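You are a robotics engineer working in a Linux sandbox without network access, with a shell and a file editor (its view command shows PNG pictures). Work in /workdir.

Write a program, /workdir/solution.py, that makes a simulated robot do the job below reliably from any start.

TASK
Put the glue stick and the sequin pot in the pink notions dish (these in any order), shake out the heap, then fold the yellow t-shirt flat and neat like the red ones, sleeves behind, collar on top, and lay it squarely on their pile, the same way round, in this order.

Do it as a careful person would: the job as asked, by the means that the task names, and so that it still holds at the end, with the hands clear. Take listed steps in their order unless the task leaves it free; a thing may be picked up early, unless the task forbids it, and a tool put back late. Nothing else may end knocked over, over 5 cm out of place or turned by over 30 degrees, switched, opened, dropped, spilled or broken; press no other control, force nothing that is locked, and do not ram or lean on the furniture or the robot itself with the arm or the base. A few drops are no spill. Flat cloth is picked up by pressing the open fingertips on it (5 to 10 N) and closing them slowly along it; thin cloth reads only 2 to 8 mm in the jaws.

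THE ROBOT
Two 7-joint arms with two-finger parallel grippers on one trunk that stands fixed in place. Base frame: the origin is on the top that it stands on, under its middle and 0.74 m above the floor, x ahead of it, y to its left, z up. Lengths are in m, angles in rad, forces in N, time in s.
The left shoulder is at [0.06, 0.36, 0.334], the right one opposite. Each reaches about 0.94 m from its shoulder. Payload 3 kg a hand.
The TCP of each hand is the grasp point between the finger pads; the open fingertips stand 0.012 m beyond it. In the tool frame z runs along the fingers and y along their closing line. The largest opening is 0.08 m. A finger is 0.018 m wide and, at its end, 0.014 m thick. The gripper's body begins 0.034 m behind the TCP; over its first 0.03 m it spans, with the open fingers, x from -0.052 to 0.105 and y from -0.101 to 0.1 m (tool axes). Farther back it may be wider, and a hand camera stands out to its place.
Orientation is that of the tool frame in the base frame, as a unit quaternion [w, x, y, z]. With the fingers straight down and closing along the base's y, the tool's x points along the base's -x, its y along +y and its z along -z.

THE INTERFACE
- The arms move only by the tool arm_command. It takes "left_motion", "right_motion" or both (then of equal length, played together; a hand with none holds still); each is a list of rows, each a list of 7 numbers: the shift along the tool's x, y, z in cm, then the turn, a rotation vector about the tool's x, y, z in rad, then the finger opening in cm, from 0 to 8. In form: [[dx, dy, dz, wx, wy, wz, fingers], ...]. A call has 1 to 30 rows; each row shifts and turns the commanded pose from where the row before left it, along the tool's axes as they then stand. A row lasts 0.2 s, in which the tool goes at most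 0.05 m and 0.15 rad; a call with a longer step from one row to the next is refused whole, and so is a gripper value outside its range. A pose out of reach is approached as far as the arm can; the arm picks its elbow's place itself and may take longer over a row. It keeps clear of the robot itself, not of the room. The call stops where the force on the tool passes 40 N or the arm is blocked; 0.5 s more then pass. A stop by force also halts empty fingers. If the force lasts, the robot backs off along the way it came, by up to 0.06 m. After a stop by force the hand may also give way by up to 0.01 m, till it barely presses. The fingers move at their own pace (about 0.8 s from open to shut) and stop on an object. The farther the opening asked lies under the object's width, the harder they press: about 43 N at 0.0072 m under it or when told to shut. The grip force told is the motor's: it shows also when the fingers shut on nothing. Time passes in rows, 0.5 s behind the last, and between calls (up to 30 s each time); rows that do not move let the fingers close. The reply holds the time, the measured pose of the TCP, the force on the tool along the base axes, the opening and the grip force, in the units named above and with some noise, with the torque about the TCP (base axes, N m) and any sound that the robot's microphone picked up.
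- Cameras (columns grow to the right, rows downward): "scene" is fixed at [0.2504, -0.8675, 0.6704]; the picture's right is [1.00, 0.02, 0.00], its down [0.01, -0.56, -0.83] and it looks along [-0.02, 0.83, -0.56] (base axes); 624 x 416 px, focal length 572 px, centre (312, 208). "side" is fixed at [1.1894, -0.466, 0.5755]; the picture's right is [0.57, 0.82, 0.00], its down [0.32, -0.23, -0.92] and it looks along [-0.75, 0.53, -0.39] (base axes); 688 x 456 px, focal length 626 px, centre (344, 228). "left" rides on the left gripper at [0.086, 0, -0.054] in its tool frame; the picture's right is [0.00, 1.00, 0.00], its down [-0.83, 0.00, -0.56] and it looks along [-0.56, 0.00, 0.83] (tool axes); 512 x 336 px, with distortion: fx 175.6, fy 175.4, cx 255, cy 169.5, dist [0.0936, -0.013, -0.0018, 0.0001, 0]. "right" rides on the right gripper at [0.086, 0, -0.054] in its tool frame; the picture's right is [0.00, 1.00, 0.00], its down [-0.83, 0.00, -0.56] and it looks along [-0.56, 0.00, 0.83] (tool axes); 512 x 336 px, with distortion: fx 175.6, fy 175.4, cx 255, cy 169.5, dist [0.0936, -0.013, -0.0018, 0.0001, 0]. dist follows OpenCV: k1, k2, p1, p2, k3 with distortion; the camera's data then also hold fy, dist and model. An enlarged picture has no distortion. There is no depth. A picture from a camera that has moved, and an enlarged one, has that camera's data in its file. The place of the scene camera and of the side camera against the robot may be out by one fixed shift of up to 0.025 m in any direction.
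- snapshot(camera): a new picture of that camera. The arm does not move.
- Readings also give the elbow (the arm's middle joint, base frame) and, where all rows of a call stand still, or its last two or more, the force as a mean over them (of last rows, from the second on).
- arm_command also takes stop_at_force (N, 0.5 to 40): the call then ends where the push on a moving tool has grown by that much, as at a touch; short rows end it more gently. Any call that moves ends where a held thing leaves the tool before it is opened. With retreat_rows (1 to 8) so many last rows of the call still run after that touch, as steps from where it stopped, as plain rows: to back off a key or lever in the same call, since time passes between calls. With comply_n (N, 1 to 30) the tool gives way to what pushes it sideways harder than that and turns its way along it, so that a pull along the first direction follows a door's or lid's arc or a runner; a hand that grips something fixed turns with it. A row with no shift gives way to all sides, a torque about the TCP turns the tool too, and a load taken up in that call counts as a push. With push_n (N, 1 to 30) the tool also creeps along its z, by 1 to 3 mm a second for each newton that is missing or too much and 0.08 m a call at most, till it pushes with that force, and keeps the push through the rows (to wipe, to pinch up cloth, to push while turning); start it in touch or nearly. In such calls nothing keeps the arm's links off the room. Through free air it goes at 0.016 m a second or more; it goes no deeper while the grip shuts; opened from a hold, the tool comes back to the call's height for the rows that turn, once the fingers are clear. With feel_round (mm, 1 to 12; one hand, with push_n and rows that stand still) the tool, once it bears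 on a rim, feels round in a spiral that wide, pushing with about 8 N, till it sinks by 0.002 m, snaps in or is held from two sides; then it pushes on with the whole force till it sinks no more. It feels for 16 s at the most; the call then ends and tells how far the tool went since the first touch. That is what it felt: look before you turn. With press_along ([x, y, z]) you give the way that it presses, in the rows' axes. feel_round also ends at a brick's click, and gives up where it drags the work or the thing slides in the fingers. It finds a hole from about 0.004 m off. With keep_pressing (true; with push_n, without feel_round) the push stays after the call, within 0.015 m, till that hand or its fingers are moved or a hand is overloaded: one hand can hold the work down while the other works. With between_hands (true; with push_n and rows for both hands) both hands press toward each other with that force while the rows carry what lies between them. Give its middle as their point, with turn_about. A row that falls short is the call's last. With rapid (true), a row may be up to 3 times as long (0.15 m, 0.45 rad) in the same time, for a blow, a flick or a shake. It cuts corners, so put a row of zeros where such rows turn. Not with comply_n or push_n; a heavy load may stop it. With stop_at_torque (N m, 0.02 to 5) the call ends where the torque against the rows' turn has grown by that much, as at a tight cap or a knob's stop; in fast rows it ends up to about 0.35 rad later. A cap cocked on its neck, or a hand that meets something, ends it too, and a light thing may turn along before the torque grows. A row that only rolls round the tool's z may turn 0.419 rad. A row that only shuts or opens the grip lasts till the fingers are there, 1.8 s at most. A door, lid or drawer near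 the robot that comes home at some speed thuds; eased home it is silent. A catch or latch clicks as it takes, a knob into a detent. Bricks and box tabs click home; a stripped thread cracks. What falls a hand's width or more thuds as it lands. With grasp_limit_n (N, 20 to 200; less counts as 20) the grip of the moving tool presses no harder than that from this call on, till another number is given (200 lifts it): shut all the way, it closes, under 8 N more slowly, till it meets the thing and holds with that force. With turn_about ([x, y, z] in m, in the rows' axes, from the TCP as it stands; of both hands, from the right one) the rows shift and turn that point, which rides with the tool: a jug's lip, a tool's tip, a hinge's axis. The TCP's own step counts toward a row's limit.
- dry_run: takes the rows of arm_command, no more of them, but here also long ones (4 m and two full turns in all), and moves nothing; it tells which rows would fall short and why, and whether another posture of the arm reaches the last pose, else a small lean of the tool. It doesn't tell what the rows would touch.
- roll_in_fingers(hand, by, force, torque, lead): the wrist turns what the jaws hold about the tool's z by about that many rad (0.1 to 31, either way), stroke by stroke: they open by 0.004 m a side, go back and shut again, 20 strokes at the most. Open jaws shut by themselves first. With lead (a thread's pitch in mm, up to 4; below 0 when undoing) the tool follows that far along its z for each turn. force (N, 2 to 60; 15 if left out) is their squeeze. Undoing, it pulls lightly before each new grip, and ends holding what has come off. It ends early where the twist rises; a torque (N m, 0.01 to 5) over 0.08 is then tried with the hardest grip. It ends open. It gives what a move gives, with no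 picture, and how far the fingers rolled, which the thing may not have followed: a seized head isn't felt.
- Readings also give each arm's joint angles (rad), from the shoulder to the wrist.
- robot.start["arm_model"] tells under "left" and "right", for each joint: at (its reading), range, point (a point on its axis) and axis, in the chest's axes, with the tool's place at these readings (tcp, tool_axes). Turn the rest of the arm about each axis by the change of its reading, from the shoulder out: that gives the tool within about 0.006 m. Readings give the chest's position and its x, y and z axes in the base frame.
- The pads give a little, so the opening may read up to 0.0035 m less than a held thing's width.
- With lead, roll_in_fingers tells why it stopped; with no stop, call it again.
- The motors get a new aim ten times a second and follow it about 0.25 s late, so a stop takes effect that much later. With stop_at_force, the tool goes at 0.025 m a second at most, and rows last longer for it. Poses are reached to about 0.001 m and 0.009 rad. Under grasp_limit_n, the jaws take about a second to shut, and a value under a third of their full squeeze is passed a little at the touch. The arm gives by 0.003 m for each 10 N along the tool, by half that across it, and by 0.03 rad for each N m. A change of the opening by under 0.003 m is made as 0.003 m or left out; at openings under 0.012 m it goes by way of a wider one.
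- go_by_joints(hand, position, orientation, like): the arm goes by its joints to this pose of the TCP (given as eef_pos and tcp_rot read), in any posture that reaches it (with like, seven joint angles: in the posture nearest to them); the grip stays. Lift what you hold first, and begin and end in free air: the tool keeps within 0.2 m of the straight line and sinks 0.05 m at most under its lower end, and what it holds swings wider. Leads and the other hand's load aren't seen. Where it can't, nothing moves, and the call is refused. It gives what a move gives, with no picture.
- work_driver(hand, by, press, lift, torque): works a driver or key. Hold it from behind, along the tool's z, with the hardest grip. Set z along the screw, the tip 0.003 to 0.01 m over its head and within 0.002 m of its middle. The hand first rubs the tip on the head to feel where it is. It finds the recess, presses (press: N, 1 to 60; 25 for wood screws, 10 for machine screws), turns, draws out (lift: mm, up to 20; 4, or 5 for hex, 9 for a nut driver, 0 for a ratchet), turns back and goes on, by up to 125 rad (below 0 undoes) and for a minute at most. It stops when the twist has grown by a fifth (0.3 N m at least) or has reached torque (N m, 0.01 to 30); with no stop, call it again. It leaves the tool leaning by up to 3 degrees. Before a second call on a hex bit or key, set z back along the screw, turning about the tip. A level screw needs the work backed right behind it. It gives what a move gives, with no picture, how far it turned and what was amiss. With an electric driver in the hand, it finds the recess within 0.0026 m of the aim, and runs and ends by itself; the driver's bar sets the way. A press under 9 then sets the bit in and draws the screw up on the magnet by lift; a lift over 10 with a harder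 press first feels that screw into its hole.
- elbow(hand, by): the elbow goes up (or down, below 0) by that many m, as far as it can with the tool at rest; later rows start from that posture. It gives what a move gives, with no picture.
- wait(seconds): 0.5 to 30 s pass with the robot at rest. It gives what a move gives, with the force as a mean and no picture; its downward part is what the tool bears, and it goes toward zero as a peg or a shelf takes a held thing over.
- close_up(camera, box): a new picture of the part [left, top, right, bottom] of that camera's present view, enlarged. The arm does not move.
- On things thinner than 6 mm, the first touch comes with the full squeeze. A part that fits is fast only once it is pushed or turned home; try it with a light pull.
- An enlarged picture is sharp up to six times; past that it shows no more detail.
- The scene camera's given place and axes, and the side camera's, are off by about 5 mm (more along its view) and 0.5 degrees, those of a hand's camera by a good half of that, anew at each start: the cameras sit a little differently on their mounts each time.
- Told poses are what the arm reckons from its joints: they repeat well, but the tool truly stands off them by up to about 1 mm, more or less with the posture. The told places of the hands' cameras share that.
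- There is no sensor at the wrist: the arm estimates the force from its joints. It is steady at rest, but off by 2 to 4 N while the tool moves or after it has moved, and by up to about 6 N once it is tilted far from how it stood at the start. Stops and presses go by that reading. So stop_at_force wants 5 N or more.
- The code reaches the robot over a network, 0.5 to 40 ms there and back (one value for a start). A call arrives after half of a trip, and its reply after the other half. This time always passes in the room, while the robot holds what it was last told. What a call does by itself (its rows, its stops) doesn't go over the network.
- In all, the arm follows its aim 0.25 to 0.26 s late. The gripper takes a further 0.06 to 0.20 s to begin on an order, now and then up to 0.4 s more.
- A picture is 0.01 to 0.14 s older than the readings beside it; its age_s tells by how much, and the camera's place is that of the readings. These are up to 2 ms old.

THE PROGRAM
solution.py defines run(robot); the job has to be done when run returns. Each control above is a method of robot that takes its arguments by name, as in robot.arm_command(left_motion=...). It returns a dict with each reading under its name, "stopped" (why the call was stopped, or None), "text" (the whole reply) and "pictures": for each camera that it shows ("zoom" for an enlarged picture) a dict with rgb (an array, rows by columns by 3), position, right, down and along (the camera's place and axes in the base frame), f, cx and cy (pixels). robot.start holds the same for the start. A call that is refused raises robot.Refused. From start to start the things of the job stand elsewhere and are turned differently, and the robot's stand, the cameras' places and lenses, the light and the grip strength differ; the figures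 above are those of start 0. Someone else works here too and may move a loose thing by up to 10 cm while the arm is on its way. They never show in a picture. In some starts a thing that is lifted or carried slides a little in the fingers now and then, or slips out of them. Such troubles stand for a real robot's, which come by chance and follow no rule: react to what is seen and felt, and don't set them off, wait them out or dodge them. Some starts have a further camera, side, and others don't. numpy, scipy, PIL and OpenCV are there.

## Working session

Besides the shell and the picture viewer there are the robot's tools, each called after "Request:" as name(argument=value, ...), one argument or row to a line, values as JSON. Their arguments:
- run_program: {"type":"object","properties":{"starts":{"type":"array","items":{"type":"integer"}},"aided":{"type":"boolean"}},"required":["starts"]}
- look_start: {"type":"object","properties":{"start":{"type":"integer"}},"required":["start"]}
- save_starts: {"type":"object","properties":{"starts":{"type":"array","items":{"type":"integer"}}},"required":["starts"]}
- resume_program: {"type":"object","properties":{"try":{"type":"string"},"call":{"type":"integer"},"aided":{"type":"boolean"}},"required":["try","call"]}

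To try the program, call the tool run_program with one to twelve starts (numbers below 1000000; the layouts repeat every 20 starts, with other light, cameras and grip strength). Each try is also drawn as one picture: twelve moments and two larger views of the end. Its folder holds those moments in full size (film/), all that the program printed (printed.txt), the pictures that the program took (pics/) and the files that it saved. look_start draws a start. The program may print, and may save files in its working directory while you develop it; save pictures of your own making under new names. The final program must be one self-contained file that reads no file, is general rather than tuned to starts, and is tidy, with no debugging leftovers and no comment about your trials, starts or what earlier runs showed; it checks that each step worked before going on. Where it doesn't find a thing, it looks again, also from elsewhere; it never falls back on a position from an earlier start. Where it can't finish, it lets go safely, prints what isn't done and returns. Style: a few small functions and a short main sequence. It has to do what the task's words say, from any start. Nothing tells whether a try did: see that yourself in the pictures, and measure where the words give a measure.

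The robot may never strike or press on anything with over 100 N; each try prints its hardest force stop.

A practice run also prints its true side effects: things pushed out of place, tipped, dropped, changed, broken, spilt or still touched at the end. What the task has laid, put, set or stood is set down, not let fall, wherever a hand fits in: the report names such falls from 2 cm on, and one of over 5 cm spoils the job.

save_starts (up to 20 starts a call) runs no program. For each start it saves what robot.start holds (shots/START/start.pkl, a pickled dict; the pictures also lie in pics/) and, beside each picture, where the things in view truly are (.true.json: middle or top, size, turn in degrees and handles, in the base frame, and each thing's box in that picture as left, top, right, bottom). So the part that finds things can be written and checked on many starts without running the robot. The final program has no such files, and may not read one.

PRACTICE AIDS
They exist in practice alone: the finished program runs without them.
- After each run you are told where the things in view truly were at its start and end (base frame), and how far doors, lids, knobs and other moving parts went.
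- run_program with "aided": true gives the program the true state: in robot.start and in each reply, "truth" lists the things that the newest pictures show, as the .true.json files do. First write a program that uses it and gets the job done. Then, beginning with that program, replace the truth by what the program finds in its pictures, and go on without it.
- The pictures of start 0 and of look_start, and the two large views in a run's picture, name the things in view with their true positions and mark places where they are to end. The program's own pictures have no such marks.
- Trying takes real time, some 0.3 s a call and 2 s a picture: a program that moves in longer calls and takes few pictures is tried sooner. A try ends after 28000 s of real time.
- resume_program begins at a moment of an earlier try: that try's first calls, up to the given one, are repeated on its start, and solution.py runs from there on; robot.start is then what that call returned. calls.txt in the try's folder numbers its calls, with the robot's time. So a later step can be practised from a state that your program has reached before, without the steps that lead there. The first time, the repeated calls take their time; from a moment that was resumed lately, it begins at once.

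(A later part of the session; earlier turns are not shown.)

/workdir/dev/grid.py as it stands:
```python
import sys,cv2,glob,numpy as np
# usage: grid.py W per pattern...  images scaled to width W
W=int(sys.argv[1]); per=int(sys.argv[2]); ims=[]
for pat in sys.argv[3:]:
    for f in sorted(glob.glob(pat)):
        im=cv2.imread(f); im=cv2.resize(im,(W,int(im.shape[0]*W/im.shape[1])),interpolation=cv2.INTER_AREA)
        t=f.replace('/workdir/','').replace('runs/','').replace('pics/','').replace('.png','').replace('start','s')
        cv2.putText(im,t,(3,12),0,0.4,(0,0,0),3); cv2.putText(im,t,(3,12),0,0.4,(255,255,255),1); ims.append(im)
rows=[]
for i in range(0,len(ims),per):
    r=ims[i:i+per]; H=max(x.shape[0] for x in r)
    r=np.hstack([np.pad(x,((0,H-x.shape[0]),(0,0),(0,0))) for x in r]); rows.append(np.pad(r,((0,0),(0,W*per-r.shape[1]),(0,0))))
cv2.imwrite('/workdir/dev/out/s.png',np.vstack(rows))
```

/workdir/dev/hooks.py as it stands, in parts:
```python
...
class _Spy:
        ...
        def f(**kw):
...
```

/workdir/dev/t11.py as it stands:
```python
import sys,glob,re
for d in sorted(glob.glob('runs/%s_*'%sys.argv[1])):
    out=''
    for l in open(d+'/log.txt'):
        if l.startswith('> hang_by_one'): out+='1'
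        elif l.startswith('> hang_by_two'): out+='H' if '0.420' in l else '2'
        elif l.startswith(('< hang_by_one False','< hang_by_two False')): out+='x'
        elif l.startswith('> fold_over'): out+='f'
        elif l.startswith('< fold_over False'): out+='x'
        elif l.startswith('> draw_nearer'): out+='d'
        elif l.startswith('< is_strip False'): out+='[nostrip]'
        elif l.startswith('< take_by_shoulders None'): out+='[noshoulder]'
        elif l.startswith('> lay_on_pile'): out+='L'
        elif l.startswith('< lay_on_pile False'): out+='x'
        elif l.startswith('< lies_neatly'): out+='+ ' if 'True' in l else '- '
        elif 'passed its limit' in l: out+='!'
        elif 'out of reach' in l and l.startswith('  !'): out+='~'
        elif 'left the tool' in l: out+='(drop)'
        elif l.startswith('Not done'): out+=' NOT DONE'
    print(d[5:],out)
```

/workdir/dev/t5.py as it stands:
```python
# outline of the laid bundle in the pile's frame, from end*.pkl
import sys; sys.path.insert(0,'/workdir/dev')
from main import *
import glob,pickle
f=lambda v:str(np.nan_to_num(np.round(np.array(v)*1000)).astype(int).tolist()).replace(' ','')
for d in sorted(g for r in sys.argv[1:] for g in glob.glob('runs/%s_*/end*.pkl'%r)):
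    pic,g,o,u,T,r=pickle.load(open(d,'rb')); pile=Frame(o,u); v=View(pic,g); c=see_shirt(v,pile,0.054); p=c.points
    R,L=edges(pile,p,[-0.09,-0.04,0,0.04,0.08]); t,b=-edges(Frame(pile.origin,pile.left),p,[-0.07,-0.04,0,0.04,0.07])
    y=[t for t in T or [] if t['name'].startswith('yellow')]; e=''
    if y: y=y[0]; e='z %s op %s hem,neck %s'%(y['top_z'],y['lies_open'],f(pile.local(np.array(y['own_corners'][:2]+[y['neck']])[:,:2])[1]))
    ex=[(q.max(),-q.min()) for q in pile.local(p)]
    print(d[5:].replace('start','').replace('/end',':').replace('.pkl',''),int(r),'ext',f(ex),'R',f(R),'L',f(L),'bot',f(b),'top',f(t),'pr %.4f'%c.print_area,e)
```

Request:
run_program(
  starts=[283,286,298,297,282,285,288,289,291,294,295,299],
)

```text
start 283: the program ran to its end; ended at 448 s after 243 calls; force stops 0; side effects: none; picture: runs/035_start283/film.png
truly, at the start (base frame, m): glue stick middle [0.649, 0.111, 0.036], turned 110.0 degrees; pink notions dish top [0.539, -0.247, 0.004], turned 100.0 degrees; sequin pot middle [0.594, 0.536, 0.015], turned 71.0 degrees; yellow t-shirt middle [0.603, 0.329, 0.032], its own corners (two of the hem, then the upper outer ends) [[0.524, 0.325, 0.001], [0.596, 0.334, 0.001], [0.652, 0.231, 0.001], [0.548, 0.406, 0.001]], the middle of its top edge [0.687, 0.307, 0.005], 21% lying open; folded red t-shirt middle [0.504, -0.045, 0.031], turned 87.0 degrees; folded red t-shirt middle [0.506, -0.033, 0.01], turned 84.0 degrees; notions dish middle [0.539, -0.247, 0.014], turned 100.0 degrees
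truly, at the end (base frame, m): glue stick middle [0.561, -0.224, 0.04], turned 53.0 degrees; pink notions dish top [0.539, -0.247, 0.004], turned 100.0 degrees; sequin pot middle [0.509, -0.237, 0.019], turned -27.0 degrees; yellow t-shirt middle [0.513, -0.056, 0.051], its own corners (two of the hem, then the upper outer ends) [[0.444, -0.109, 0.049], [0.444, -0.045, 0.05], [0.485, 0.066, 0.028], [0.493, -0.02, 0.051]], the middle of its top edge [0.386, -0.048, 0.043], 31% lying open; folded red t-shirt middle [0.504, -0.045, 0.031], turned 87.0 degrees; folded red t-shirt middle [0.506, -0.033, 0.01], turned 84.0 degrees; notions dish middle [0.539, -0.247, 0.014], turned 100.0 degrees
truly, parts that move: brown carton back bottom flap turns from 90 (shut) to 0 (open) degrees: 0 at the start, 0 to 0 on the way, 0 at the end; quilting frame front left post lock turns from 0 (shut) to 80 (open) degrees: -0 at the start, -0 to -0 on the way, -0 at the end

start 286: the program ran to its end; ended at 927 s after 452 calls; force stops 0; side effects: none; picture: runs/035_start286/film.png
truly, at the start (base frame, m): glue stick middle [0.486, 0.183, 0.036], turned 73.0 degrees; pink notions dish top [0.381, -0.191, 0.004], turned 86.0 degrees; sequin pot middle [0.444, 0.574, 0.015], turned 102.0 degrees; yellow t-shirt middle [0.447, 0.361, 0.032], its own corners (two of the hem, then the upper outer ends) [[0.526, 0.366, 0.001], [0.454, 0.356, 0.001], [0.397, 0.459, 0.001], [0.502, 0.284, 0.001]], the middle of its top edge [0.363, 0.383, 0.005], 21% lying open; folded red t-shirt middle [0.392, 0.014, 0.031], turned 90.0 degrees; folded red t-shirt middle [0.393, 0.023, 0.01], turned 88.0 degrees; notions dish middle [0.381, -0.191, 0.014], turned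 86.0 degrees
truly, at the end (base frame, m): glue stick middle [0.407, -0.178, 0.04], turned 2.0 degrees; pink notions dish top [0.381, -0.191, 0.004], turned 86.0 degrees; sequin pot middle [0.353, -0.177, 0.019], turned -13.0 degrees; yellow t-shirt middle [0.401, 0.013, 0.052], its own corners (two of the hem, then the upper outer ends) [[0.328, -0.026, 0.049], [0.336, 0.036, 0.046], [0.342, -0.01, 0.051], [0.392, 0.03, 0.054]], the middle of its top edge [0.271, -0.004, 0.04], 30% lying open; folded red t-shirt middle [0.392, 0.014, 0.031], turned 90.0 degrees; folded red t-shirt middle [0.393, 0.023, 0.01], turned 88.0 degrees; notions dish middle [0.381, -0.191, 0.014], turned 86.0 degrees

start 298: the program ran to its end; ended at 396 s after 221 calls; force stops 0; side effects: none; picture: runs/035_start298/film.png
truly, at the start (base frame, m): glue stick middle [0.463, 0.183, 0.036], turned 95.0 degrees; pink notions dish top [0.38, -0.194, 0.004], turned 89.0 degrees; sequin pot middle [0.436, 0.607, 0.015], turned 99.0 degrees; yellow t-shirt middle [0.447, 0.361, 0.032], its own corners (two of the hem, then the upper outer ends) [[0.526, 0.365, 0.001], [0.454, 0.356, 0.001], [0.398, 0.459, 0.001], [0.502, 0.284, 0.001]], the middle of its top edge [0.363, 0.383, 0.005], 21% lying open; folded red t-shirt middle [0.379, 0.003, 0.031], turned 79.0 degrees; folded red t-shirt middle [0.382, 0.016, 0.01], turned 77.0 degrees; notions dish middle [0.38, -0.194, 0.014], turned 89.0 degrees
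truly, at the end (base frame, m): glue stick middle [0.407, -0.18, 0.04], turned 27.0 degrees; pink notions dish top [0.38, -0.194, 0.004], turned 89.0 degrees; sequin pot middle [0.352, -0.184, 0.019], turned -25.0 degrees; yellow t-shirt middle [0.382, 0.004, 0.053], its own corners (two of the hem, then the upper outer ends) [[0.303, -0.005, 0.05], [0.319, 0.062, 0.055], [0.356, -0.019, 0.057], [0.35, 0.054, 0.062]], the middle of its top edge [0.262, 0.022, 0.038], 30% lying open; folded red t-shirt middle [0.379, 0.003, 0.031], turned 79.0 degrees; folded red t-shirt middle [0.382, 0.016, 0.01], turned 77.0 degrees; notions dish middle [0.38, -0.194, 0.014], turned 89.0 degrees
truly, parts that move: quilting frame front left post lock turns from 0 (shut) to 80 (open) degrees: -0 at the start, -0 to -0 on the way, -0 at the end

start 297: the program ran to its end; ended at 402 s after 221 calls; force stops 0; side effects: none; picture: runs/035_start297/film.png
truly, at the start (base frame, m): glue stick middle [0.445, 0.002, 0.036], turned 30.0 degrees; pink notions dish top [0.138, -0.207, 0.004], turned 41.0 degrees; sequin pot middle [0.728, 0.305, 0.015], turned 63.0 degrees; yellow t-shirt middle [0.571, 0.151, 0.032], its own corners (two of the hem, then the upper outer ends) [[0.63, 0.099, 0.001], [0.573, 0.143, 0.001], [0.606, 0.256, 0.001], [0.556, 0.058, 0.001]], the middle of its top edge [0.528, 0.226, 0.005], 21% lying open
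truly, at the end (base frame, m): glue stick middle [0.164, -0.22, 0.04], turned -66.0 degrees; pink notions dish top [0.138, -0.207, 0.004], turned 41.0 degrees; sequin pot middle [0.129, -0.18, 0.019], turned -71.0 degrees; yellow t-shirt middle [0.264, -0.059, 0.054], its own corners (two of the hem, then the upper outer ends) [[0.187, -0.011, 0.051], [0.22, 0.032, 0.051], [0.284, -0.059, 0.055], [0.285, -0.006, 0.059]], the middle of its top edge [0.193, 0.027, 0.043], 27% lying open; folded red t-shirt middle [0.26, -0.052, 0.031], turned 46.0 degrees; folded red t-shirt middle [0.267, -0.046, 0.01], turned 43.0 degrees; notions dish middle [0.138, -0.207, 0.014], turned 41.0 degrees
truly, parts that move: quilting frame front left post lock turns from 0 (shut) to 80 (open) degrees: -0 at the start, -0 to -0 on the way, -0 at the end

start 282: the program ran to its end; ended at 1038 s after 532 calls; force stops 0; side effects: none; picture: runs/035_start282/film.png
truly, at the start (base frame, m): glue stick middle [0.525, 0.009, 0.036], turned 42.0 degrees; pink notions dish top [0.216, -0.185, 0.004], turned 39.0 degrees; sequin pot middle [0.822, 0.306, 0.015], turned 50.0 degrees; yellow t-shirt middle [0.659, 0.16, 0.032], its own corners (two of the hem, then the upper outer ends) [[0.6, 0.212, 0.001], [0.658, 0.168, 0.001], [0.625, 0.055, 0.001], [0.675, 0.253, 0.001]], the middle of its top edge [0.703, 0.085, 0.005], 21% lying open; quilting frame back left post lock middle [0.66, 1.046, 0.125], turned to -0.0 degrees (shut 0.0, open 80.0); quilting frame front left post lock middle [0.848, 0.871, 0.125], turned to -0.0 degrees (shut 0.0, open 80.0); folded red t-shirt middle [0.343, -0.041, 0.031], turned 41.0 degrees; folded red t-shirt middle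 [0.352, -0.034, 0.01], turned 38.0 degrees
truly, at the end (base frame, m): glue stick middle [0.243, -0.195, 0.04], turned -60.0 degrees; pink notions dish top [0.216, -0.185, 0.004], turned 39.0 degrees; sequin pot middle [0.208, -0.155, 0.019], turned -86.0 degrees; yellow t-shirt middle [0.348, -0.046, 0.054], its own corners (two of the hem, then the upper outer ends) [[0.297, -0.003, 0.057], [0.33, 0.047, 0.048], [0.376, 0.043, 0.051], [0.313, -0.022, 0.051]], the middle of its top edge [0.264, 0.038, 0.043], 30% lying open; folded red t-shirt middle [0.343, -0.041, 0.031], turned 41.0 degrees; folded red t-shirt middle [0.353, -0.034, 0.01], turned 38.0 degrees; notions dish middle [0.216, -0.185, 0.014], turned 39.0 degrees
truly, parts that move: quilting frame back left post lock turns from 0 (shut) to 80 (open) degrees: -0 at the start, -0 to -0 on the way, -0 at the end; quilting frame front left post lock turns from 0 (shut) to 80 (open) degrees: -0 at the start, -0 to -0 on the way, -0 at the end; brown carton back bottom flap turns from 90 (shut) to 0 (open) degrees: 0 at the start, 0 to 0 on the way, 0 at the end; brown carton right bottom flap turns from 90 (shut) to 0 (open) degrees: -0 at the start, -0 to -0 on the way, -0 at the end; brown carton front bottom flap turns from 90 (shut) to 0 (open) degrees: 0 at the start, 0 to 0 on the way, 0 at the end; brown carton left bottom flap turns from 90 (shut) to 0 (open) degrees: 0 at the start, 0 to 0 on the way, 0 at the end

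start 285: the program ran to its end; ended at 1070 s after 545 calls; force stops 0; side effects: none; picture: runs/035_start285/film.png
truly, at the start (base frame, m): glue stick middle [0.531, -0.01, 0.036], turned 10.0 degrees; pink notions dish top [0.217, -0.215, 0.004], turned 43.0 degrees; sequin pot middle [0.813, 0.314, 0.015], turned 54.0 degrees; yellow t-shirt middle [0.659, 0.16, 0.032], its own corners (two of the hem, then the upper outer ends) [[0.6, 0.212, 0.001], [0.658, 0.168, 0.001], [0.625, 0.055, 0.001], [0.675, 0.253, 0.001]], the middle of its top edge [0.703, 0.085, 0.005], 21% lying open; folded red t-shirt middle [0.343, -0.067, 0.031], turned 38.0 degrees; folded red t-shirt middle [0.355, -0.059, 0.01], turned 36.0 degrees
truly, at the end (base frame, m): glue stick middle [0.247, -0.221, 0.04], turned -89.0 degrees; pink notions dish top [0.217, -0.215, 0.004], turned 43.0 degrees; sequin pot middle [0.209, -0.184, 0.019], turned -79.0 degrees; yellow t-shirt middle [0.341, -0.081, 0.052], its own corners (two of the hem, then the upper outer ends) [[0.282, -0.055, 0.05], [0.326, -0.033, 0.048], [0.339, 0.014, 0.043], [0.261, -0.106, 0.049]], the middle of its top edge [0.257, 0.017, 0.032], 32% lying open; folded red t-shirt middle [0.343, -0.067, 0.031], turned 38.0 degrees; folded red t-shirt middle [0.355, -0.059, 0.01], turned 36.0 degrees; notions dish middle [0.217, -0.215, 0.014], turned 43.0 degrees
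truly, parts that move: brown carton back wall turns from 90 (shut) to 0 (open) degrees: 178 at the start, 178 to 178 on the way, 178 at the end; brown carton back bottom flap turns from 90 (shut) to 0 (open) degrees: 0 at the start, 0 to 0 on the way, 0 at the end; brown carton right bottom flap turns from 90 (shut) to 0 (open) degrees: -0 at the start, -0 to -0 on the way, -0 at the end; brown carton left wall turns from 90 (shut) to 0 (open) degrees: 2 at the start, 2 to 2 on the way, 2 at the end; brown carton front bottom flap turns from 90 (shut) to 0 (open) degrees: 0 at the start, 0 to 0 on the way, 0 at the end; brown carton left bottom flap turns from 90 (shut) to 0 (open) degrees: 0 at the start, 0 to 0 on the way, 0 at the end; quilting frame front left post lock turns from 0 (shut) to 80 (open) degrees: -0 at the start, -0 to -0 on the way, -0 at the end; quilting frame back left post lock turns from 0 (shut) to 80 (open) degrees: -0 at the start, -0 to -0 on the way, -0 at the end

start 288: the program ran to its end; ended at 694 s after 365 calls; force stops 0; side effects: none; picture: runs/035_start288/film.png
truly, at the start (base frame, m): glue stick middle [0.536, 0.007, 0.036], turned 58.0 degrees; pink notions dish top [0.233, -0.233, 0.004], turned 38.0 degrees; sequin pot middle [0.798, 0.32, 0.015], turned 50.0 degrees; yellow t-shirt middle [0.659, 0.16, 0.032], its own corners (two of the hem, then the upper outer ends) [[0.6, 0.212, 0.001], [0.658, 0.168, 0.001], [0.625, 0.056, 0.001], [0.675, 0.253, 0.001]], the middle of its top edge [0.703, 0.085, 0.005], 21% lying open; folded red t-shirt middle [0.319, -0.032, 0.031], turned 45.0 degrees; folded red t-shirt middle [0.326, -0.026, 0.01], turned 43.0 degrees; notions dish middle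 [0.233, -0.233, 0.014], turned 38.0 degrees
truly, at the end (base frame, m): glue stick middle [0.258, -0.246, 0.04], turned -46.0 degrees; pink notions dish top [0.233, -0.233, 0.004], turned 38.0 degrees; sequin pot middle [0.225, -0.203, 0.019], turned -89.0 degrees; yellow t-shirt middle [0.317, -0.041, 0.053], its own corners (two of the hem, then the upper outer ends) [[0.253, -0.008, 0.053], [0.283, 0.026, 0.05], [0.355, 0.06, 0.045], [0.237, -0.063, 0.049]], the middle of its top edge [0.229, 0.04, 0.044], 31% lying open; folded red t-shirt middle [0.319, -0.032, 0.031], turned 45.0 degrees; folded red t-shirt middle [0.326, -0.026, 0.01], turned 43.0 degrees; notions dish middle [0.233, -0.233, 0.014], turned 38.0 degrees
truly, parts that move: quilting frame front left post lock turns from 0 (shut) to 80 (open) degrees: -0 at the start, -0 to -0 on the way, -0 at the end

start 289: the program ran to its end; ended at 388 s after 217 calls; force stops 0; side effects: none; picture: runs/035_start289/film.png
truly, at the start (base frame, m): glue stick middle [0.545, -0.005, 0.036], turned 57.0 degrees; pink notions dish top [0.214, -0.211, 0.004], turned 57.0 degrees; sequin pot middle [0.818, 0.323, 0.015], turned 41.0 degrees; yellow t-shirt middle [0.642, 0.151, 0.032], its own corners (two of the hem, then the upper outer ends) [[0.701, 0.099, 0.001], [0.644, 0.143, 0.001], [0.676, 0.255, 0.001], [0.626, 0.058, 0.001]], the middle of its top edge [0.598, 0.226, 0.005], 21% lying open; quilting frame back left post lock middle [0.66, 1.046, 0.125], turned to -0.0 degrees (shut 0.0, open 80.0); quilting frame left rail knob middle [0.861, 0.929, 0.215], turned to 0.0 degrees (shut 0.0, open 180.0); quilting frame front left post lock middle [0.848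, 0.871, 0.125], turned to -0.0 degrees (shut 0.0, open 80.0); folded red t-shirt middle [0.326, -0.032, 0.031], turned 40.0 degrees; folded red t-shirt middle [0.336, -0.025, 0.01], turned 37.0 degrees
truly, at the end (base frame, m): glue stick middle [0.244, -0.214, 0.04], turned -28.0 degrees; pink notions dish top [0.214, -0.211, 0.004], turned 57.0 degrees; sequin pot middle [0.2, -0.184, 0.019], turned -79.0 degrees; yellow t-shirt middle [0.33, -0.035, 0.054], its own corners (two of the hem, then the upper outer ends) [[0.25, 0.012, 0.049], [0.299, 0.033, 0.052], [0.332, 0.026, 0.06], [0.326, -0.021, 0.05]], the middle of its top edge [0.251, 0.05, 0.043], 28% lying open; folded red t-shirt middle [0.326, -0.032, 0.031], turned 40.0 degrees; folded red t-shirt middle [0.336, -0.025, 0.01], turned 37.0 degrees; notions dish middle [0.214, -0.211, 0.014], turned 57.0 degrees
truly, parts that move: quilting frame back left post lock turns from 0 (shut) to 80 (open) degrees: -0 at the start, -0 to -0 on the way, -0 at the end; quilting frame left rail knob turns from 0 (shut) to 180 (open) degrees: 0 at the start, 0 to 0 on the way, 0 at the end; quilting frame front left post lock turns from 0 (shut) to 80 (open) degrees: -0 at the start, -0 to -0 on the way, -0 at the end; brown carton back bottom flap turns from 90 (shut) to 0 (open) degrees: 0 at the start, 0 to 0 on the way, 0 at the end; brown carton right bottom flap turns from 90 (shut) to 0 (open) degrees: -0 at the start, -0 to -0 on the way, -0 at the end; brown carton front bottom flap turns from 90 (shut) to 0 (open) degrees: 0 at the start, 0 to 0 on the way, 0 at the end; brown carton left bottom flap turns from 90 (shut) to 0 (open) degrees: 0 at the start, 0 to 0 on the way, 0 at the end

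start 291: the program ran to its end; ended at 476 s after 265 calls; force stops 0; side effects: none; picture: runs/035_start291/film.png
truly, at the start (base frame, m): glue stick middle [0.546, -0.013, 0.036], turned 53.0 degrees; pink notions dish top [0.234, -0.232, 0.004], turned 45.0 degrees; sequin pot middle [0.8, 0.302, 0.015], turned 54.0 degrees; yellow t-shirt middle [0.659, 0.16, 0.032], its own corners (two of the hem, then the upper outer ends) [[0.6, 0.212, 0.001], [0.658, 0.168, 0.001], [0.625, 0.055, 0.001], [0.675, 0.253, 0.001]], the middle of its top edge [0.703, 0.085, 0.005], 21% lying open; quilting frame back left post lock middle [0.66, 1.046, 0.125], turned to -0.0 degrees (shut 0.0, open 80.0); quilting frame left rail knob middle [0.861, 0.929, 0.215], turned to 0.0 degrees (shut 0.0, open 180.0); quilting frame front left post lock middle [0.848, 0.871, 0.125], turned to -0.0 degrees (shut 0.0, open 80.0)
truly, at the end (base frame, m): glue stick middle [0.259, -0.237, 0.04], turned -44.0 degrees; pink notions dish top [0.233, -0.232, 0.004], turned 45.0 degrees; sequin pot middle [0.218, -0.198, 0.019], turned -76.0 degrees; yellow t-shirt middle [0.346, -0.075, 0.053], its own corners (two of the hem, then the upper outer ends) [[0.278, -0.053, 0.051], [0.298, 0.0, 0.049], [0.325, -0.044, 0.052], [0.329, -0.03, 0.064]], the middle of its top edge [0.253, -0.012, 0.034], 29% lying open; folded red t-shirt middle [0.353, -0.077, 0.031], turned 58.0 degrees; folded red t-shirt middle [0.353, -0.073, 0.01], turned 56.0 degrees; notions dish middle [0.233, -0.232, 0.014], turned 45.0 degrees
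truly, parts that move: quilting frame back left post lock turns from 0 (shut) to 80 (open) degrees: -0 at the start, -0 to -0 on the way, -0 at the end; quilting frame left rail knob turns from 0 (shut) to 180 (open) degrees: 0 at the start, 0 to 0 on the way, 0 at the end; quilting frame front left post lock turns from 0 (shut) to 80 (open) degrees: -0 at the start, -0 to -0 on the way, -0 at the end

start 294: the program ran to its end; ended at 1032 s after 520 calls; force stops 0; side effects: none; picture: runs/035_start294/film.png
truly, at the start (base frame, m): glue stick middle [0.518, 0.001, 0.036], turned 37.0 degrees; pink notions dish top [0.223, -0.208, 0.004], turned 47.0 degrees; sequin pot middle [0.795, 0.305, 0.015], turned 77.0 degrees; yellow t-shirt middle [0.659, 0.16, 0.032], its own corners (two of the hem, then the upper outer ends) [[0.6, 0.212, 0.001], [0.658, 0.168, 0.001], [0.625, 0.056, 0.001], [0.675, 0.253, 0.001]], the middle of its top edge [0.703, 0.085, 0.005], 21% lying open; folded red t-shirt middle [0.326, -0.045, 0.031], turned 51.0 degrees; folded red t-shirt middle [0.328, -0.04, 0.01], turned 48.0 degrees; notions dish middle [0.223, -0.208, 0.014], turned 47.0 degrees
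truly, at the end (base frame, m): glue stick middle [0.252, -0.213, 0.04], turned -57.0 degrees; pink notions dish top [0.223, -0.208, 0.004], turned 47.0 degrees; sequin pot middle [0.211, -0.178, 0.019], turned -52.0 degrees; yellow t-shirt middle [0.327, -0.051, 0.054], its own corners (two of the hem, then the upper outer ends) [[0.259, -0.019, 0.049], [0.296, -0.018, 0.053], [0.325, 0.051, 0.042], [0.285, -0.057, 0.053]], the middle of its top edge [0.24, 0.023, 0.043], 30% lying open; folded red t-shirt middle [0.321, -0.049, 0.031], turned 50.0 degrees; folded red t-shirt middle [0.325, -0.043, 0.01], turned 48.0 degrees; notions dish middle [0.223, -0.208, 0.014], turned 47.0 degrees
truly, parts that move: quilting frame front left post lock turns from 0 (shut) to 80 (open) degrees: -0 at the start, -0 to -0 on the way, -0 at the end

start 295: the program ran to its end; ended at 451 s after 239 calls; force stops 0; side effects: none; picture: runs/035_start295/film.png
truly, at the start (base frame, m): glue stick middle [0.52, 0.004, 0.036], turned 60.0 degrees; pink notions dish top [0.212, -0.212, 0.004], turned 45.0 degrees; sequin pot middle [0.799, 0.292, 0.015], turned 57.0 degrees; yellow t-shirt middle [0.659, 0.16, 0.032], its own corners (two of the hem, then the upper outer ends) [[0.6, 0.212, 0.001], [0.658, 0.168, 0.001], [0.625, 0.055, 0.001], [0.675, 0.253, 0.001]], the middle of its top edge [0.703, 0.085, 0.005], 21% lying open; quilting frame back left post lock middle [0.66, 1.046, 0.125], turned to -0.0 degrees (shut 0.0, open 80.0); quilting frame left rail knob middle [0.861, 0.929, 0.215], turned to 0.0 degrees (shut 0.0, open 180.0); quilting frame front left post lock middle [0.848, 0.871, 0.125], turned to -0.0 degrees (shut 0.0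, open 80.0); folded red t-shirt middle [0.321, -0.05, 0.031], turned 47.0 degrees; folded red t-shirt middle [0.328, -0.045, 0.01], turned 44.0 degrees
truly, at the end (base frame, m): glue stick middle [0.238, -0.215, 0.04], turned -37.0 degrees; pink notions dish top [0.212, -0.211, 0.004], turned 45.0 degrees; sequin pot middle [0.198, -0.177, 0.019], turned -73.0 degrees; yellow t-shirt middle [0.326, -0.05, 0.053], its own corners (two of the hem, then the upper outer ends) [[0.277, -0.029, 0.055], [0.315, 0.022, 0.051], [0.353, 0.039, 0.051], [0.241, -0.062, 0.06]], the middle of its top edge [0.24, 0.035, 0.033], 31% lying open; folded red t-shirt middle [0.322, -0.05, 0.031], turned 47.0 degrees; folded red t-shirt middle [0.328, -0.045, 0.01], turned 44.0 degrees; notions dish middle [0.212, -0.211, 0.014], turned 45.0 degrees
truly, parts that move: quilting frame back left post lock turns from 0 (shut) to 80 (open) degrees: -0 at the start, -0 to -0 on the way, -0 at the end; quilting frame left rail knob turns from 0 (shut) to 180 (open) degrees: 0 at the start, 0 to 0 on the way, 0 at the end; quilting frame front left post lock turns from 0 (shut) to 80 (open) degrees: -0 at the start, -0 to -0 on the way, -0 at the end; brown carton back wall turns from 90 (shut) to 0 (open) degrees: 178 at the start, 178 to 178 on the way, 178 at the end; brown carton back bottom flap turns from 90 (shut) to 0 (open) degrees: 0 at the start, 0 to 0 on the way, 0 at the end; brown carton right bottom flap turns from 90 (shut) to 0 (open) degrees: -0 at the start, -0 to -0 on the way, -0 at the end; brown carton left wall turns from 90 (shut) to 0 (open) degrees: 2 at the start, 2 to 2 on the way, 2 at the end; brown carton front bottom flap turns from 90 (shut) to 0 (open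) degrees: 0 at the start, 0 to 0 on the way, 0 at the end

start 299: the program ran to its end; ended at 1028 s after 514 calls; force stops 0; side effects: none; picture: runs/035_start299/film.png
truly, at the start (base frame, m): glue stick middle [0.523, -0.013, 0.036], turned 47.0 degrees; pink notions dish top [0.212, -0.212, 0.004], turned 45.0 degrees; sequin pot middle [0.809, 0.297, 0.015], turned 32.0 degrees; yellow t-shirt middle [0.659, 0.16, 0.032], its own corners (two of the hem, then the upper outer ends) [[0.6, 0.212, 0.001], [0.658, 0.168, 0.001], [0.625, 0.055, 0.001], [0.675, 0.253, 0.001]], the middle of its top edge [0.703, 0.085, 0.005], 21% lying open; folded red t-shirt middle [0.319, -0.056, 0.031], turned 47.0 degrees; folded red t-shirt middle [0.324, -0.051, 0.01], turned 45.0 degrees; notions dish middle [0.212, -0.212, 0.014], turned 45.0 degrees
truly, at the end (base frame, m): glue stick middle [0.236, -0.219, 0.04], turned -50.0 degrees; pink notions dish top [0.211, -0.211, 0.004], turned 45.0 degrees; sequin pot middle [0.196, -0.181, 0.019], turned -98.0 degrees; yellow t-shirt middle [0.314, -0.059, 0.053], its own corners (two of the hem, then the upper outer ends) [[0.243, -0.035, 0.059], [0.276, -0.003, 0.048], [0.263, -0.006, 0.043], [0.315, -0.007, 0.06]], the middle of its top edge [0.239, 0.022, 0.043], 29% lying open; folded red t-shirt middle [0.319, -0.056, 0.031], turned 47.0 degrees; folded red t-shirt middle [0.324, -0.051, 0.01], turned 45.0 degrees; notions dish middle [0.211, -0.211, 0.014], turned 45.0 degrees
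truly, parts that move: quilting frame front left post lock turns from 0 (shut) to 80 (open) degrees: -0 at the start, -0 to -0 on the way, -0 at the end
```

```bash
cd /workdir; python3 dev/t11.py 035; python3 dev/t5.py 035 | cut -c1-170; cat > dev/last.sh <<'E'
#!/bin/sh
# last.sh RUN suffix : the last endK picture of each try
for d in runs/$1_*; do ls $d/end*_$2.png 2>/dev/null | sort -V | tail -1; done
E
python3 dev/grid.py 390 4 $(sh dev/last.sh 035 a)
```

```text
035_start282 121222122HffffL+ - 1222122HffffL+ + 
035_start283 12122Hfff~~fL+ + 
035_start285 121222122HffffL+ - 1222122HffffL+ + 
035_start286 122HHxHx122HHffff[nostrip]1222122HffffL+ + 
035_start288 1212222212122HfffxffL+ + 
035_start289 122HffffL+ + 
035_start291 12122HffffL+ + 
035_start294 12(drop)x12121212121212122x12H122HffffL+ + 
035_start295 12122HffffL+ + 
035_start297 122HHffffL+ + 
035_start298 122HffffdL+ + 
035_start299 12122HHffffL+ - 112122H122HffffL+ + 
035_282:1 1 ext [[108,94],[119,109]] R [-72,-83,-86,-87,-94] L [108,104,103,96,90] bot [-101,-109,11,13,-50] top [105,119,111,116,107] pr 0.0000 
035_282:2 0 ext [[109,97],[126,112]] R [-67,-83,-86,-88,-97] L [109,107,104,100,92] bot [-87,-110,-112,-111,-108] top [105,123,117,122,115] pr 0.0062 
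035_282:3 1 ext [[99,95],[116,115]] R [-95,-93,-93,-91,-88] L [93,93,94,94,98] bot [-110,-113,-115,-114,-113] top [102,116,108,109,104] pr 0.0058 
035_282:4 1 ext [[101,96],[122,116]] R [-96,-95,-94,-93,-88] L [90,91,92,96,101] bot [-110,-112,-116,-115,-116] top [105,119,111,110,101] pr 0.0059 
035_283:1 1 ext [[112,103],[120,114]] R [-77,-77,-94,-97,-84] L [112,105,103,104,97] bot [-111,-111,-113,-113,-112] top [109,115,115,116,112] pr 0.0058 
035_283:2 1 ext [[108,99],[123,116]] R [-74,-80,-95,-97,-85] L [107,105,104,104,101] bot [-110,-113,-115,-114,-114] top [110,121,115,118,110] pr 0.0058 
035_285:1 1 ext [[100,112],[128,113]] R [-84,-90,-106,-111,-86] L [99,96,95,93,95] bot [-112,-112,-113,-110,-110] top [124,127,118,121,115] pr 0.0060 
035_285:2 0 ext [[99,115],[129,115]] R [-81,-92,-105,-112,-88] L [99,98,96,97,98] bot [-114,-114,-114,-111,-109] top [119,129,116,119,119] pr 0.0056 
035_285:3 1 ext [[106,95],[126,119]] R [-79,-84,-86,-86,-93] L [102,104,104,105,103] bot [-117,-118,-119,-117,-117] top [105,116,121,115,123] pr 0.0058 
035_285:4 1 ext [[108,99],[127,121]] R [-79,-85,-89,-91,-98] L [100,100,106,105,100] bot [-117,-119,-120,-119,-119] top [109,121,116,113,120] pr 0.0057 
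035_286:1 1 ext [[96,86],[121,112]] R [-78,-81,-84,-86,-79] L [95,91,91,90,85] bot [-112,-112,-112,-111,-111] top [112,113,115,113,120] pr 0.0057 
035_286:2 1 ext [[94,88],[123,114]] R [-78,-83,-84,-88,-86] L [94,91,92,91,87] bot [-112,-112,-114,-112,-111] top [111,120,116,113,118] pr 0.0057 
035_288:1 1 ext [[104,101],[126,115]] R [-83,-87,-92,-95,-100] L [102,102,102,104,102] bot [-112,-113,-114,-115,-111] top [108,113,115,114,126] pr 0.0059 
035_288:2 1 ext [[104,102],[124,115]] R [-83,-88,-93,-99,-100] L [102,102,102,104,103] bot [-113,-113,-115,-114,-111] top [110,122,116,117,118] pr 0.0058 
035_289:1 1 ext [[96,98],[121,114]] R [-83,-87,-92,-93,-98] L [96,93,92,93,93] bot [-113,-113,-113,-112,-110] top [113,120,92,94,94] pr 0.0063 
035_289:2 1 ext [[96,97],[124,115]] R [-82,-84,-91,-95,-95] L [96,93,93,95,94] bot [-112,-113,-115,-112,-109] top [115,124,113,118,110] pr 0.0056 
035_291:1 1 ext [[104,90],[119,110]] R [-83,-84,-85,-88,-90] L [104,101,99,100,101] bot [-110,-110,-108,-107,-106] top [103,115,109,113,114] pr 0.0059 
035_291:2 1 ext [[103,95],[121,108]] R [-82,-86,-89,-94,-95] L [103,101,99,100,99] bot [-107,-107,-106,-103,-101] top [109,121,108,115,116] pr 0.0060 
035_294:1 1 ext [[98,104],[122,117]] R [-89,-90,-91,-95,-99] L [98,97,95,94,91] bot [-115,-116,-117,-114,-113] top [114,122,104,118,103] pr 0.0057 
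035_294:2 1 ext [[97,105],[125,118]] R [-90,-91,-91,-99,-103] L [97,95,96,94,93] bot [-115,-117,-118,-113,-113] top [113,125,109,121,113] pr 0.0058 
035_295:1 1 ext [[98,100],[122,115]] R [-96,-99,-99,-100,-95] L [93,92,91,95,97] bot [-113,-113,-114,-110,-104] top [116,118,111,114,113] pr 0.0060 
035_295:2 1 ext [[98,101],[125,114]] R [-96,-100,-100,-101,-96] L [94,94,92,95,97] bot [-113,-114,-114,-111,-108] top [117,121,112,118,112] pr 0.0059 
035_297:1 1 ext [[95,95],[116,109]] R [-88,-95,-91,-88,-79] L [88,90,91,90,89] bot [-107,11,9,13,-109] top [110,113,102,109,102] pr 0.0000 
035_297:2 1 ext [[95,96],[116,112]] R [-86,-96,-92,-87,-82] L [87,91,92,91,89] bot [-105,13,12,-111,-111] top [110,108,101,112,101] pr 0.0000 
035_298:1 1 ext [[94,99],[123,111]] R [-92,-93,-97,-99,-84] L [93,92,92,92,94] bot [-108,-108,-111,-111,-109] top [120,121,112,118,108] pr 0.0063 
035_298:2 1 ext [[99,100],[126,112]] R [-89,-94,-96,-100,-87] L [91,93,93,96,98] bot [-109,-110,-112,-110,-108] top [121,126,115,117,111] pr 0.0063 
035_299:1 1 ext [[106,88],[122,112]] R [-70,-75,-78,-80,-87] L [97,99,104,100,86] bot [-110,-112,-112,-110,-105] top [106,99,106,120,119] pr 0.0060 
035_299:2 0 ext [[107,90],[124,113]] R [-69,-75,-79,-87,-90] L [94,99,106,100,86] bot [-107,-112,-112,-110,-105] top [108,108,109,123,122] pr 0.0059 
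035_299:3 1 ext [[104,93],[121,109]] R [-72,-79,-84,-87,-91] L [104,102,103,101,95] bot [-91,-109,-106,-106,-105] top [121,114,108,116,110] pr 0.0061 
035_299:4 1 ext [[104,97],[123,110]] R [-69,-79,-87,-92,-95] L [99,100,102,103,99] bot [-91,-108,-110,-109,-105] top [122,122,108,116,111] pr 0.0058 
```

View /workdir/dev/out/s.png

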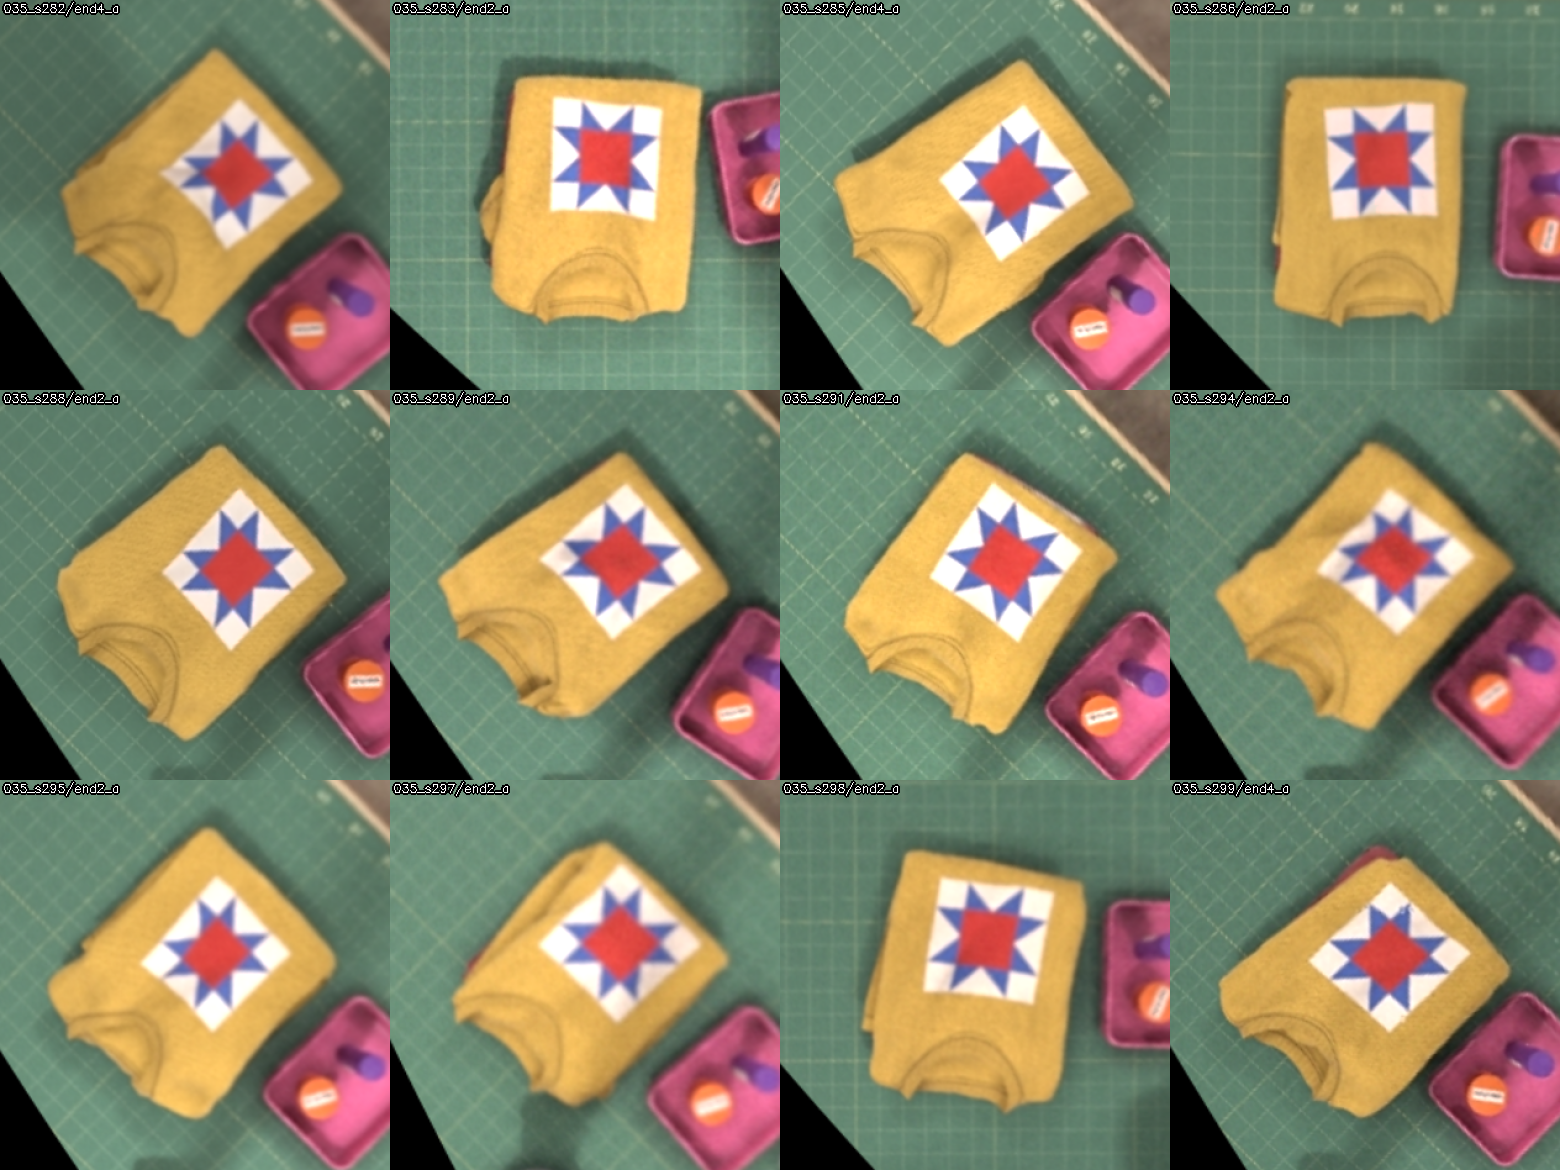

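```bash
cd /workdir && ls runs/035_start283; cat runs/035_start283/printed.txt | head; python3 dev/grid.py 390 4 $(sh dev/last.sh 035 scene)
```

```text
calls.txt
end1.pkl
end1_a.png
end1_scene.png
end1_side.png
end2.pkl
end2_a.png
end2_scene.png
end2_side.png
film
film.png
log.txt
pics
printed.txt
pts_01.pkl
pts_02.pkl
pts_03.pkl
pts_04.pkl
pts_05.pkl
pts_06.pkl
pts_07.pkl
pts_08.pkl
pts_09.pkl
pts_10.pkl
pts_11.pkl
pts_12.pkl
pts_13.pkl
pts_14.pkl
pts_15.pkl
solution.py
top_01.png
top_02.png
top_03.png
top_04.png
top_05.png
top_06.png
top_07.png
top_08.png
top_09.png
top_10.png
top_11.png
top_12.png
top_13.png
top_14.png
top_15.png
```

View /workdir/dev/out/s.png

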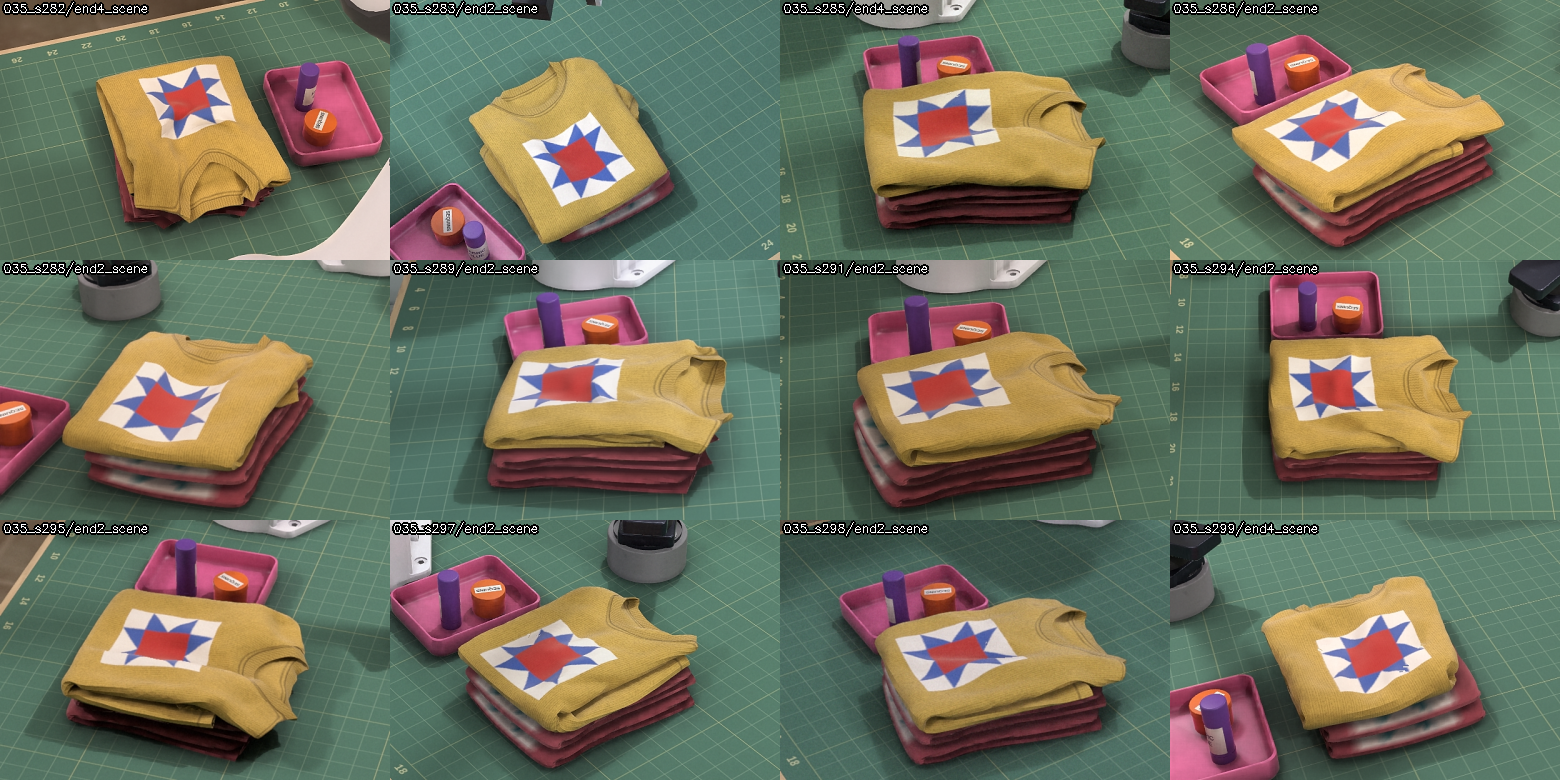

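```bash
cd /workdir && cat > dev/t22.py <<'E'
import numpy as np
# start: (pile x,y,yaw), middle, own corners, neck
D={283:((.504,-.045,87),(.513,-.056),[[0.444,-0.109,0.049],[0.444,-0.045,0.05],[0.485,0.066,0.028],[0.493,-0.02,0.051],[0.386,-0.048,0.043]]),
286:((.392,.014,90),(.401,.013),[[0.328,-0.026,0.049],[0.336,0.036,0.046],[0.342,-0.01,0.051],[0.392,0.03,0.054],[0.271,-0.004,0.04]]),
298:((.379,.003,79),(.382,.004),[[0.303,-0.005,0.05],[0.319,0.062,0.055],[0.356,-0.019,0.057],[0.35,0.054,0.062],[0.262,0.022,0.038]]),
297:((.26,-.052,46),(.264,-.059),[[0.187,-0.011,0.051],[0.22,0.032,0.051],[0.284,-0.059,0.055],[0.285,-0.006,0.059],[0.193,0.027,0.043]]),
282:((.343,-.041,41),(.348,-.046),[[0.297,-0.003,0.057],[0.33,0.047,0.048],[0.376,0.043,0.051],[0.313,-0.022,0.051],[0.264,0.038,0.043]]),
285:((.343,-.067,38),(.341,-.081),[[0.282,-0.055,0.05],[0.326,-0.033,0.048],[0.339,0.014,0.043],[0.261,-0.106,0.049],[0.257,0.017,0.032]]),
288:((.319,-.032,45),(.317,-.041),[[0.253,-0.008,0.053],[0.283,0.026,0.05],[0.355,0.06,0.045],[0.237,-0.063,0.049],[0.229,0.04,0.044]]),
289:((.326,-.032,40),(.33,-.035),[[0.25,0.012,0.049],[0.299,0.033,0.052],[0.332,0.026,0.06],[0.326,-0.021,0.05],[0.251,0.05,0.043]]),
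291:((.353,-.077,58),(.346,-.075),[[0.278,-0.053,0.051],[0.298,0.0,0.049],[0.325,-0.044,0.052],[0.329,-0.03,0.064],[0.253,-0.012,0.034]]),
294:((.321,-.049,50),(.327,-.051),[[0.259,-0.019,0.049],[0.296,-0.018,0.053],[0.325,0.051,0.042],[0.285,-0.057,0.053],[0.24,0.023,0.043]]),
295:((.322,-.05,47),(.326,-.05),[[0.277,-0.029,0.055],[0.315,0.022,0.051],[0.353,0.039,0.051],[0.241,-0.062,0.06],[0.24,0.035,0.033]]),
299:((.319,-.056,47),(.314,-.059),[[0.243,-0.035,0.059],[0.276,-0.003,0.048],[0.263,-0.006,0.043],[0.315,-0.007,0.06],[0.239,0.022,0.043]])}
for k,((x,y,t),m,P) in sorted(D.items()):
    t=np.radians(t+90); up=np.array([np.cos(t),np.sin(t)]); le=np.array([-up[1],up[0]]); f=lambda p:[int(round(1000*(np.array(p[:2])-(x,y))@a)) for a in (le,up)]
    print(k,'mid',f(m),*[n+str(f(p)+[int(1000*p[2])]) for n,p in zip('ABCDN',P)])
E
python3 dev/t22.py
```

```text
282 mid [0, -7] A[10, 59, 57] B[-48, 75, 48] C[-80, 42, 51] D[10, 34, 51] N[8, 111, 43]
283 mid [11, -10] A[67, 57, 49] B[3, 60, 50] C[-110, 25, 28] D[-24, 12, 51] N[9, 118, 43]
285 mid [10, -10] A[41, 47, 50] B[-8, 37, 48] C[-47, 66, 43] D[89, 20, 49] N[16, 119, 32]
286 mid [1, -9] A[40, 64, 49] B[-22, 56, 46] C[24, 50, 51] D[-16, 0, 54] N[18, 121, 40]
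288 mid [8, -5] A[30, 64, 53] B[-16, 66, 50] C[-91, 40, 45] D[80, 36, 49] N[13, 115, 44]
289 mid [-1, -5] A[30, 83, 49] B[-21, 67, 52] C[-42, 41, 60] D[-7, 8, 50] N[5, 111, 43]
291 mid [2, 7] A[19, 76, 51] B[-36, 87, 49] C[-13, 41, 52] D[-27, 45, 64] N[-2, 119, 34]
294 mid [-2, -6] A[17, 67, 49] B[-8, 39, 53] C[-79, 61, 42] D[29, 22, 53] N[-3, 108, 43]
295 mid [-3, -3] A[15, 47, 55] B[-48, 54, 51] C[-86, 38, 51] D[64, 51, 60] N[-6, 118, 33]
297 mid [2, -8] A[21, 81, 51] B[-33, 87, 51] C[-12, -22, 55] D[-50, 14, 59] N[-10, 103, 43]
298 mid [-2, -3] A[22, 73, 50] B[-46, 70, 55] C[26, 18, 57] D[-45, 38, 62] N[4, 118, 38]
299 mid [6, 2] A[36, 70, 59] B[-9, 68, 48] C[2, 75, 43] D[-33, 36, 60] N[-2, 112, 43]
```

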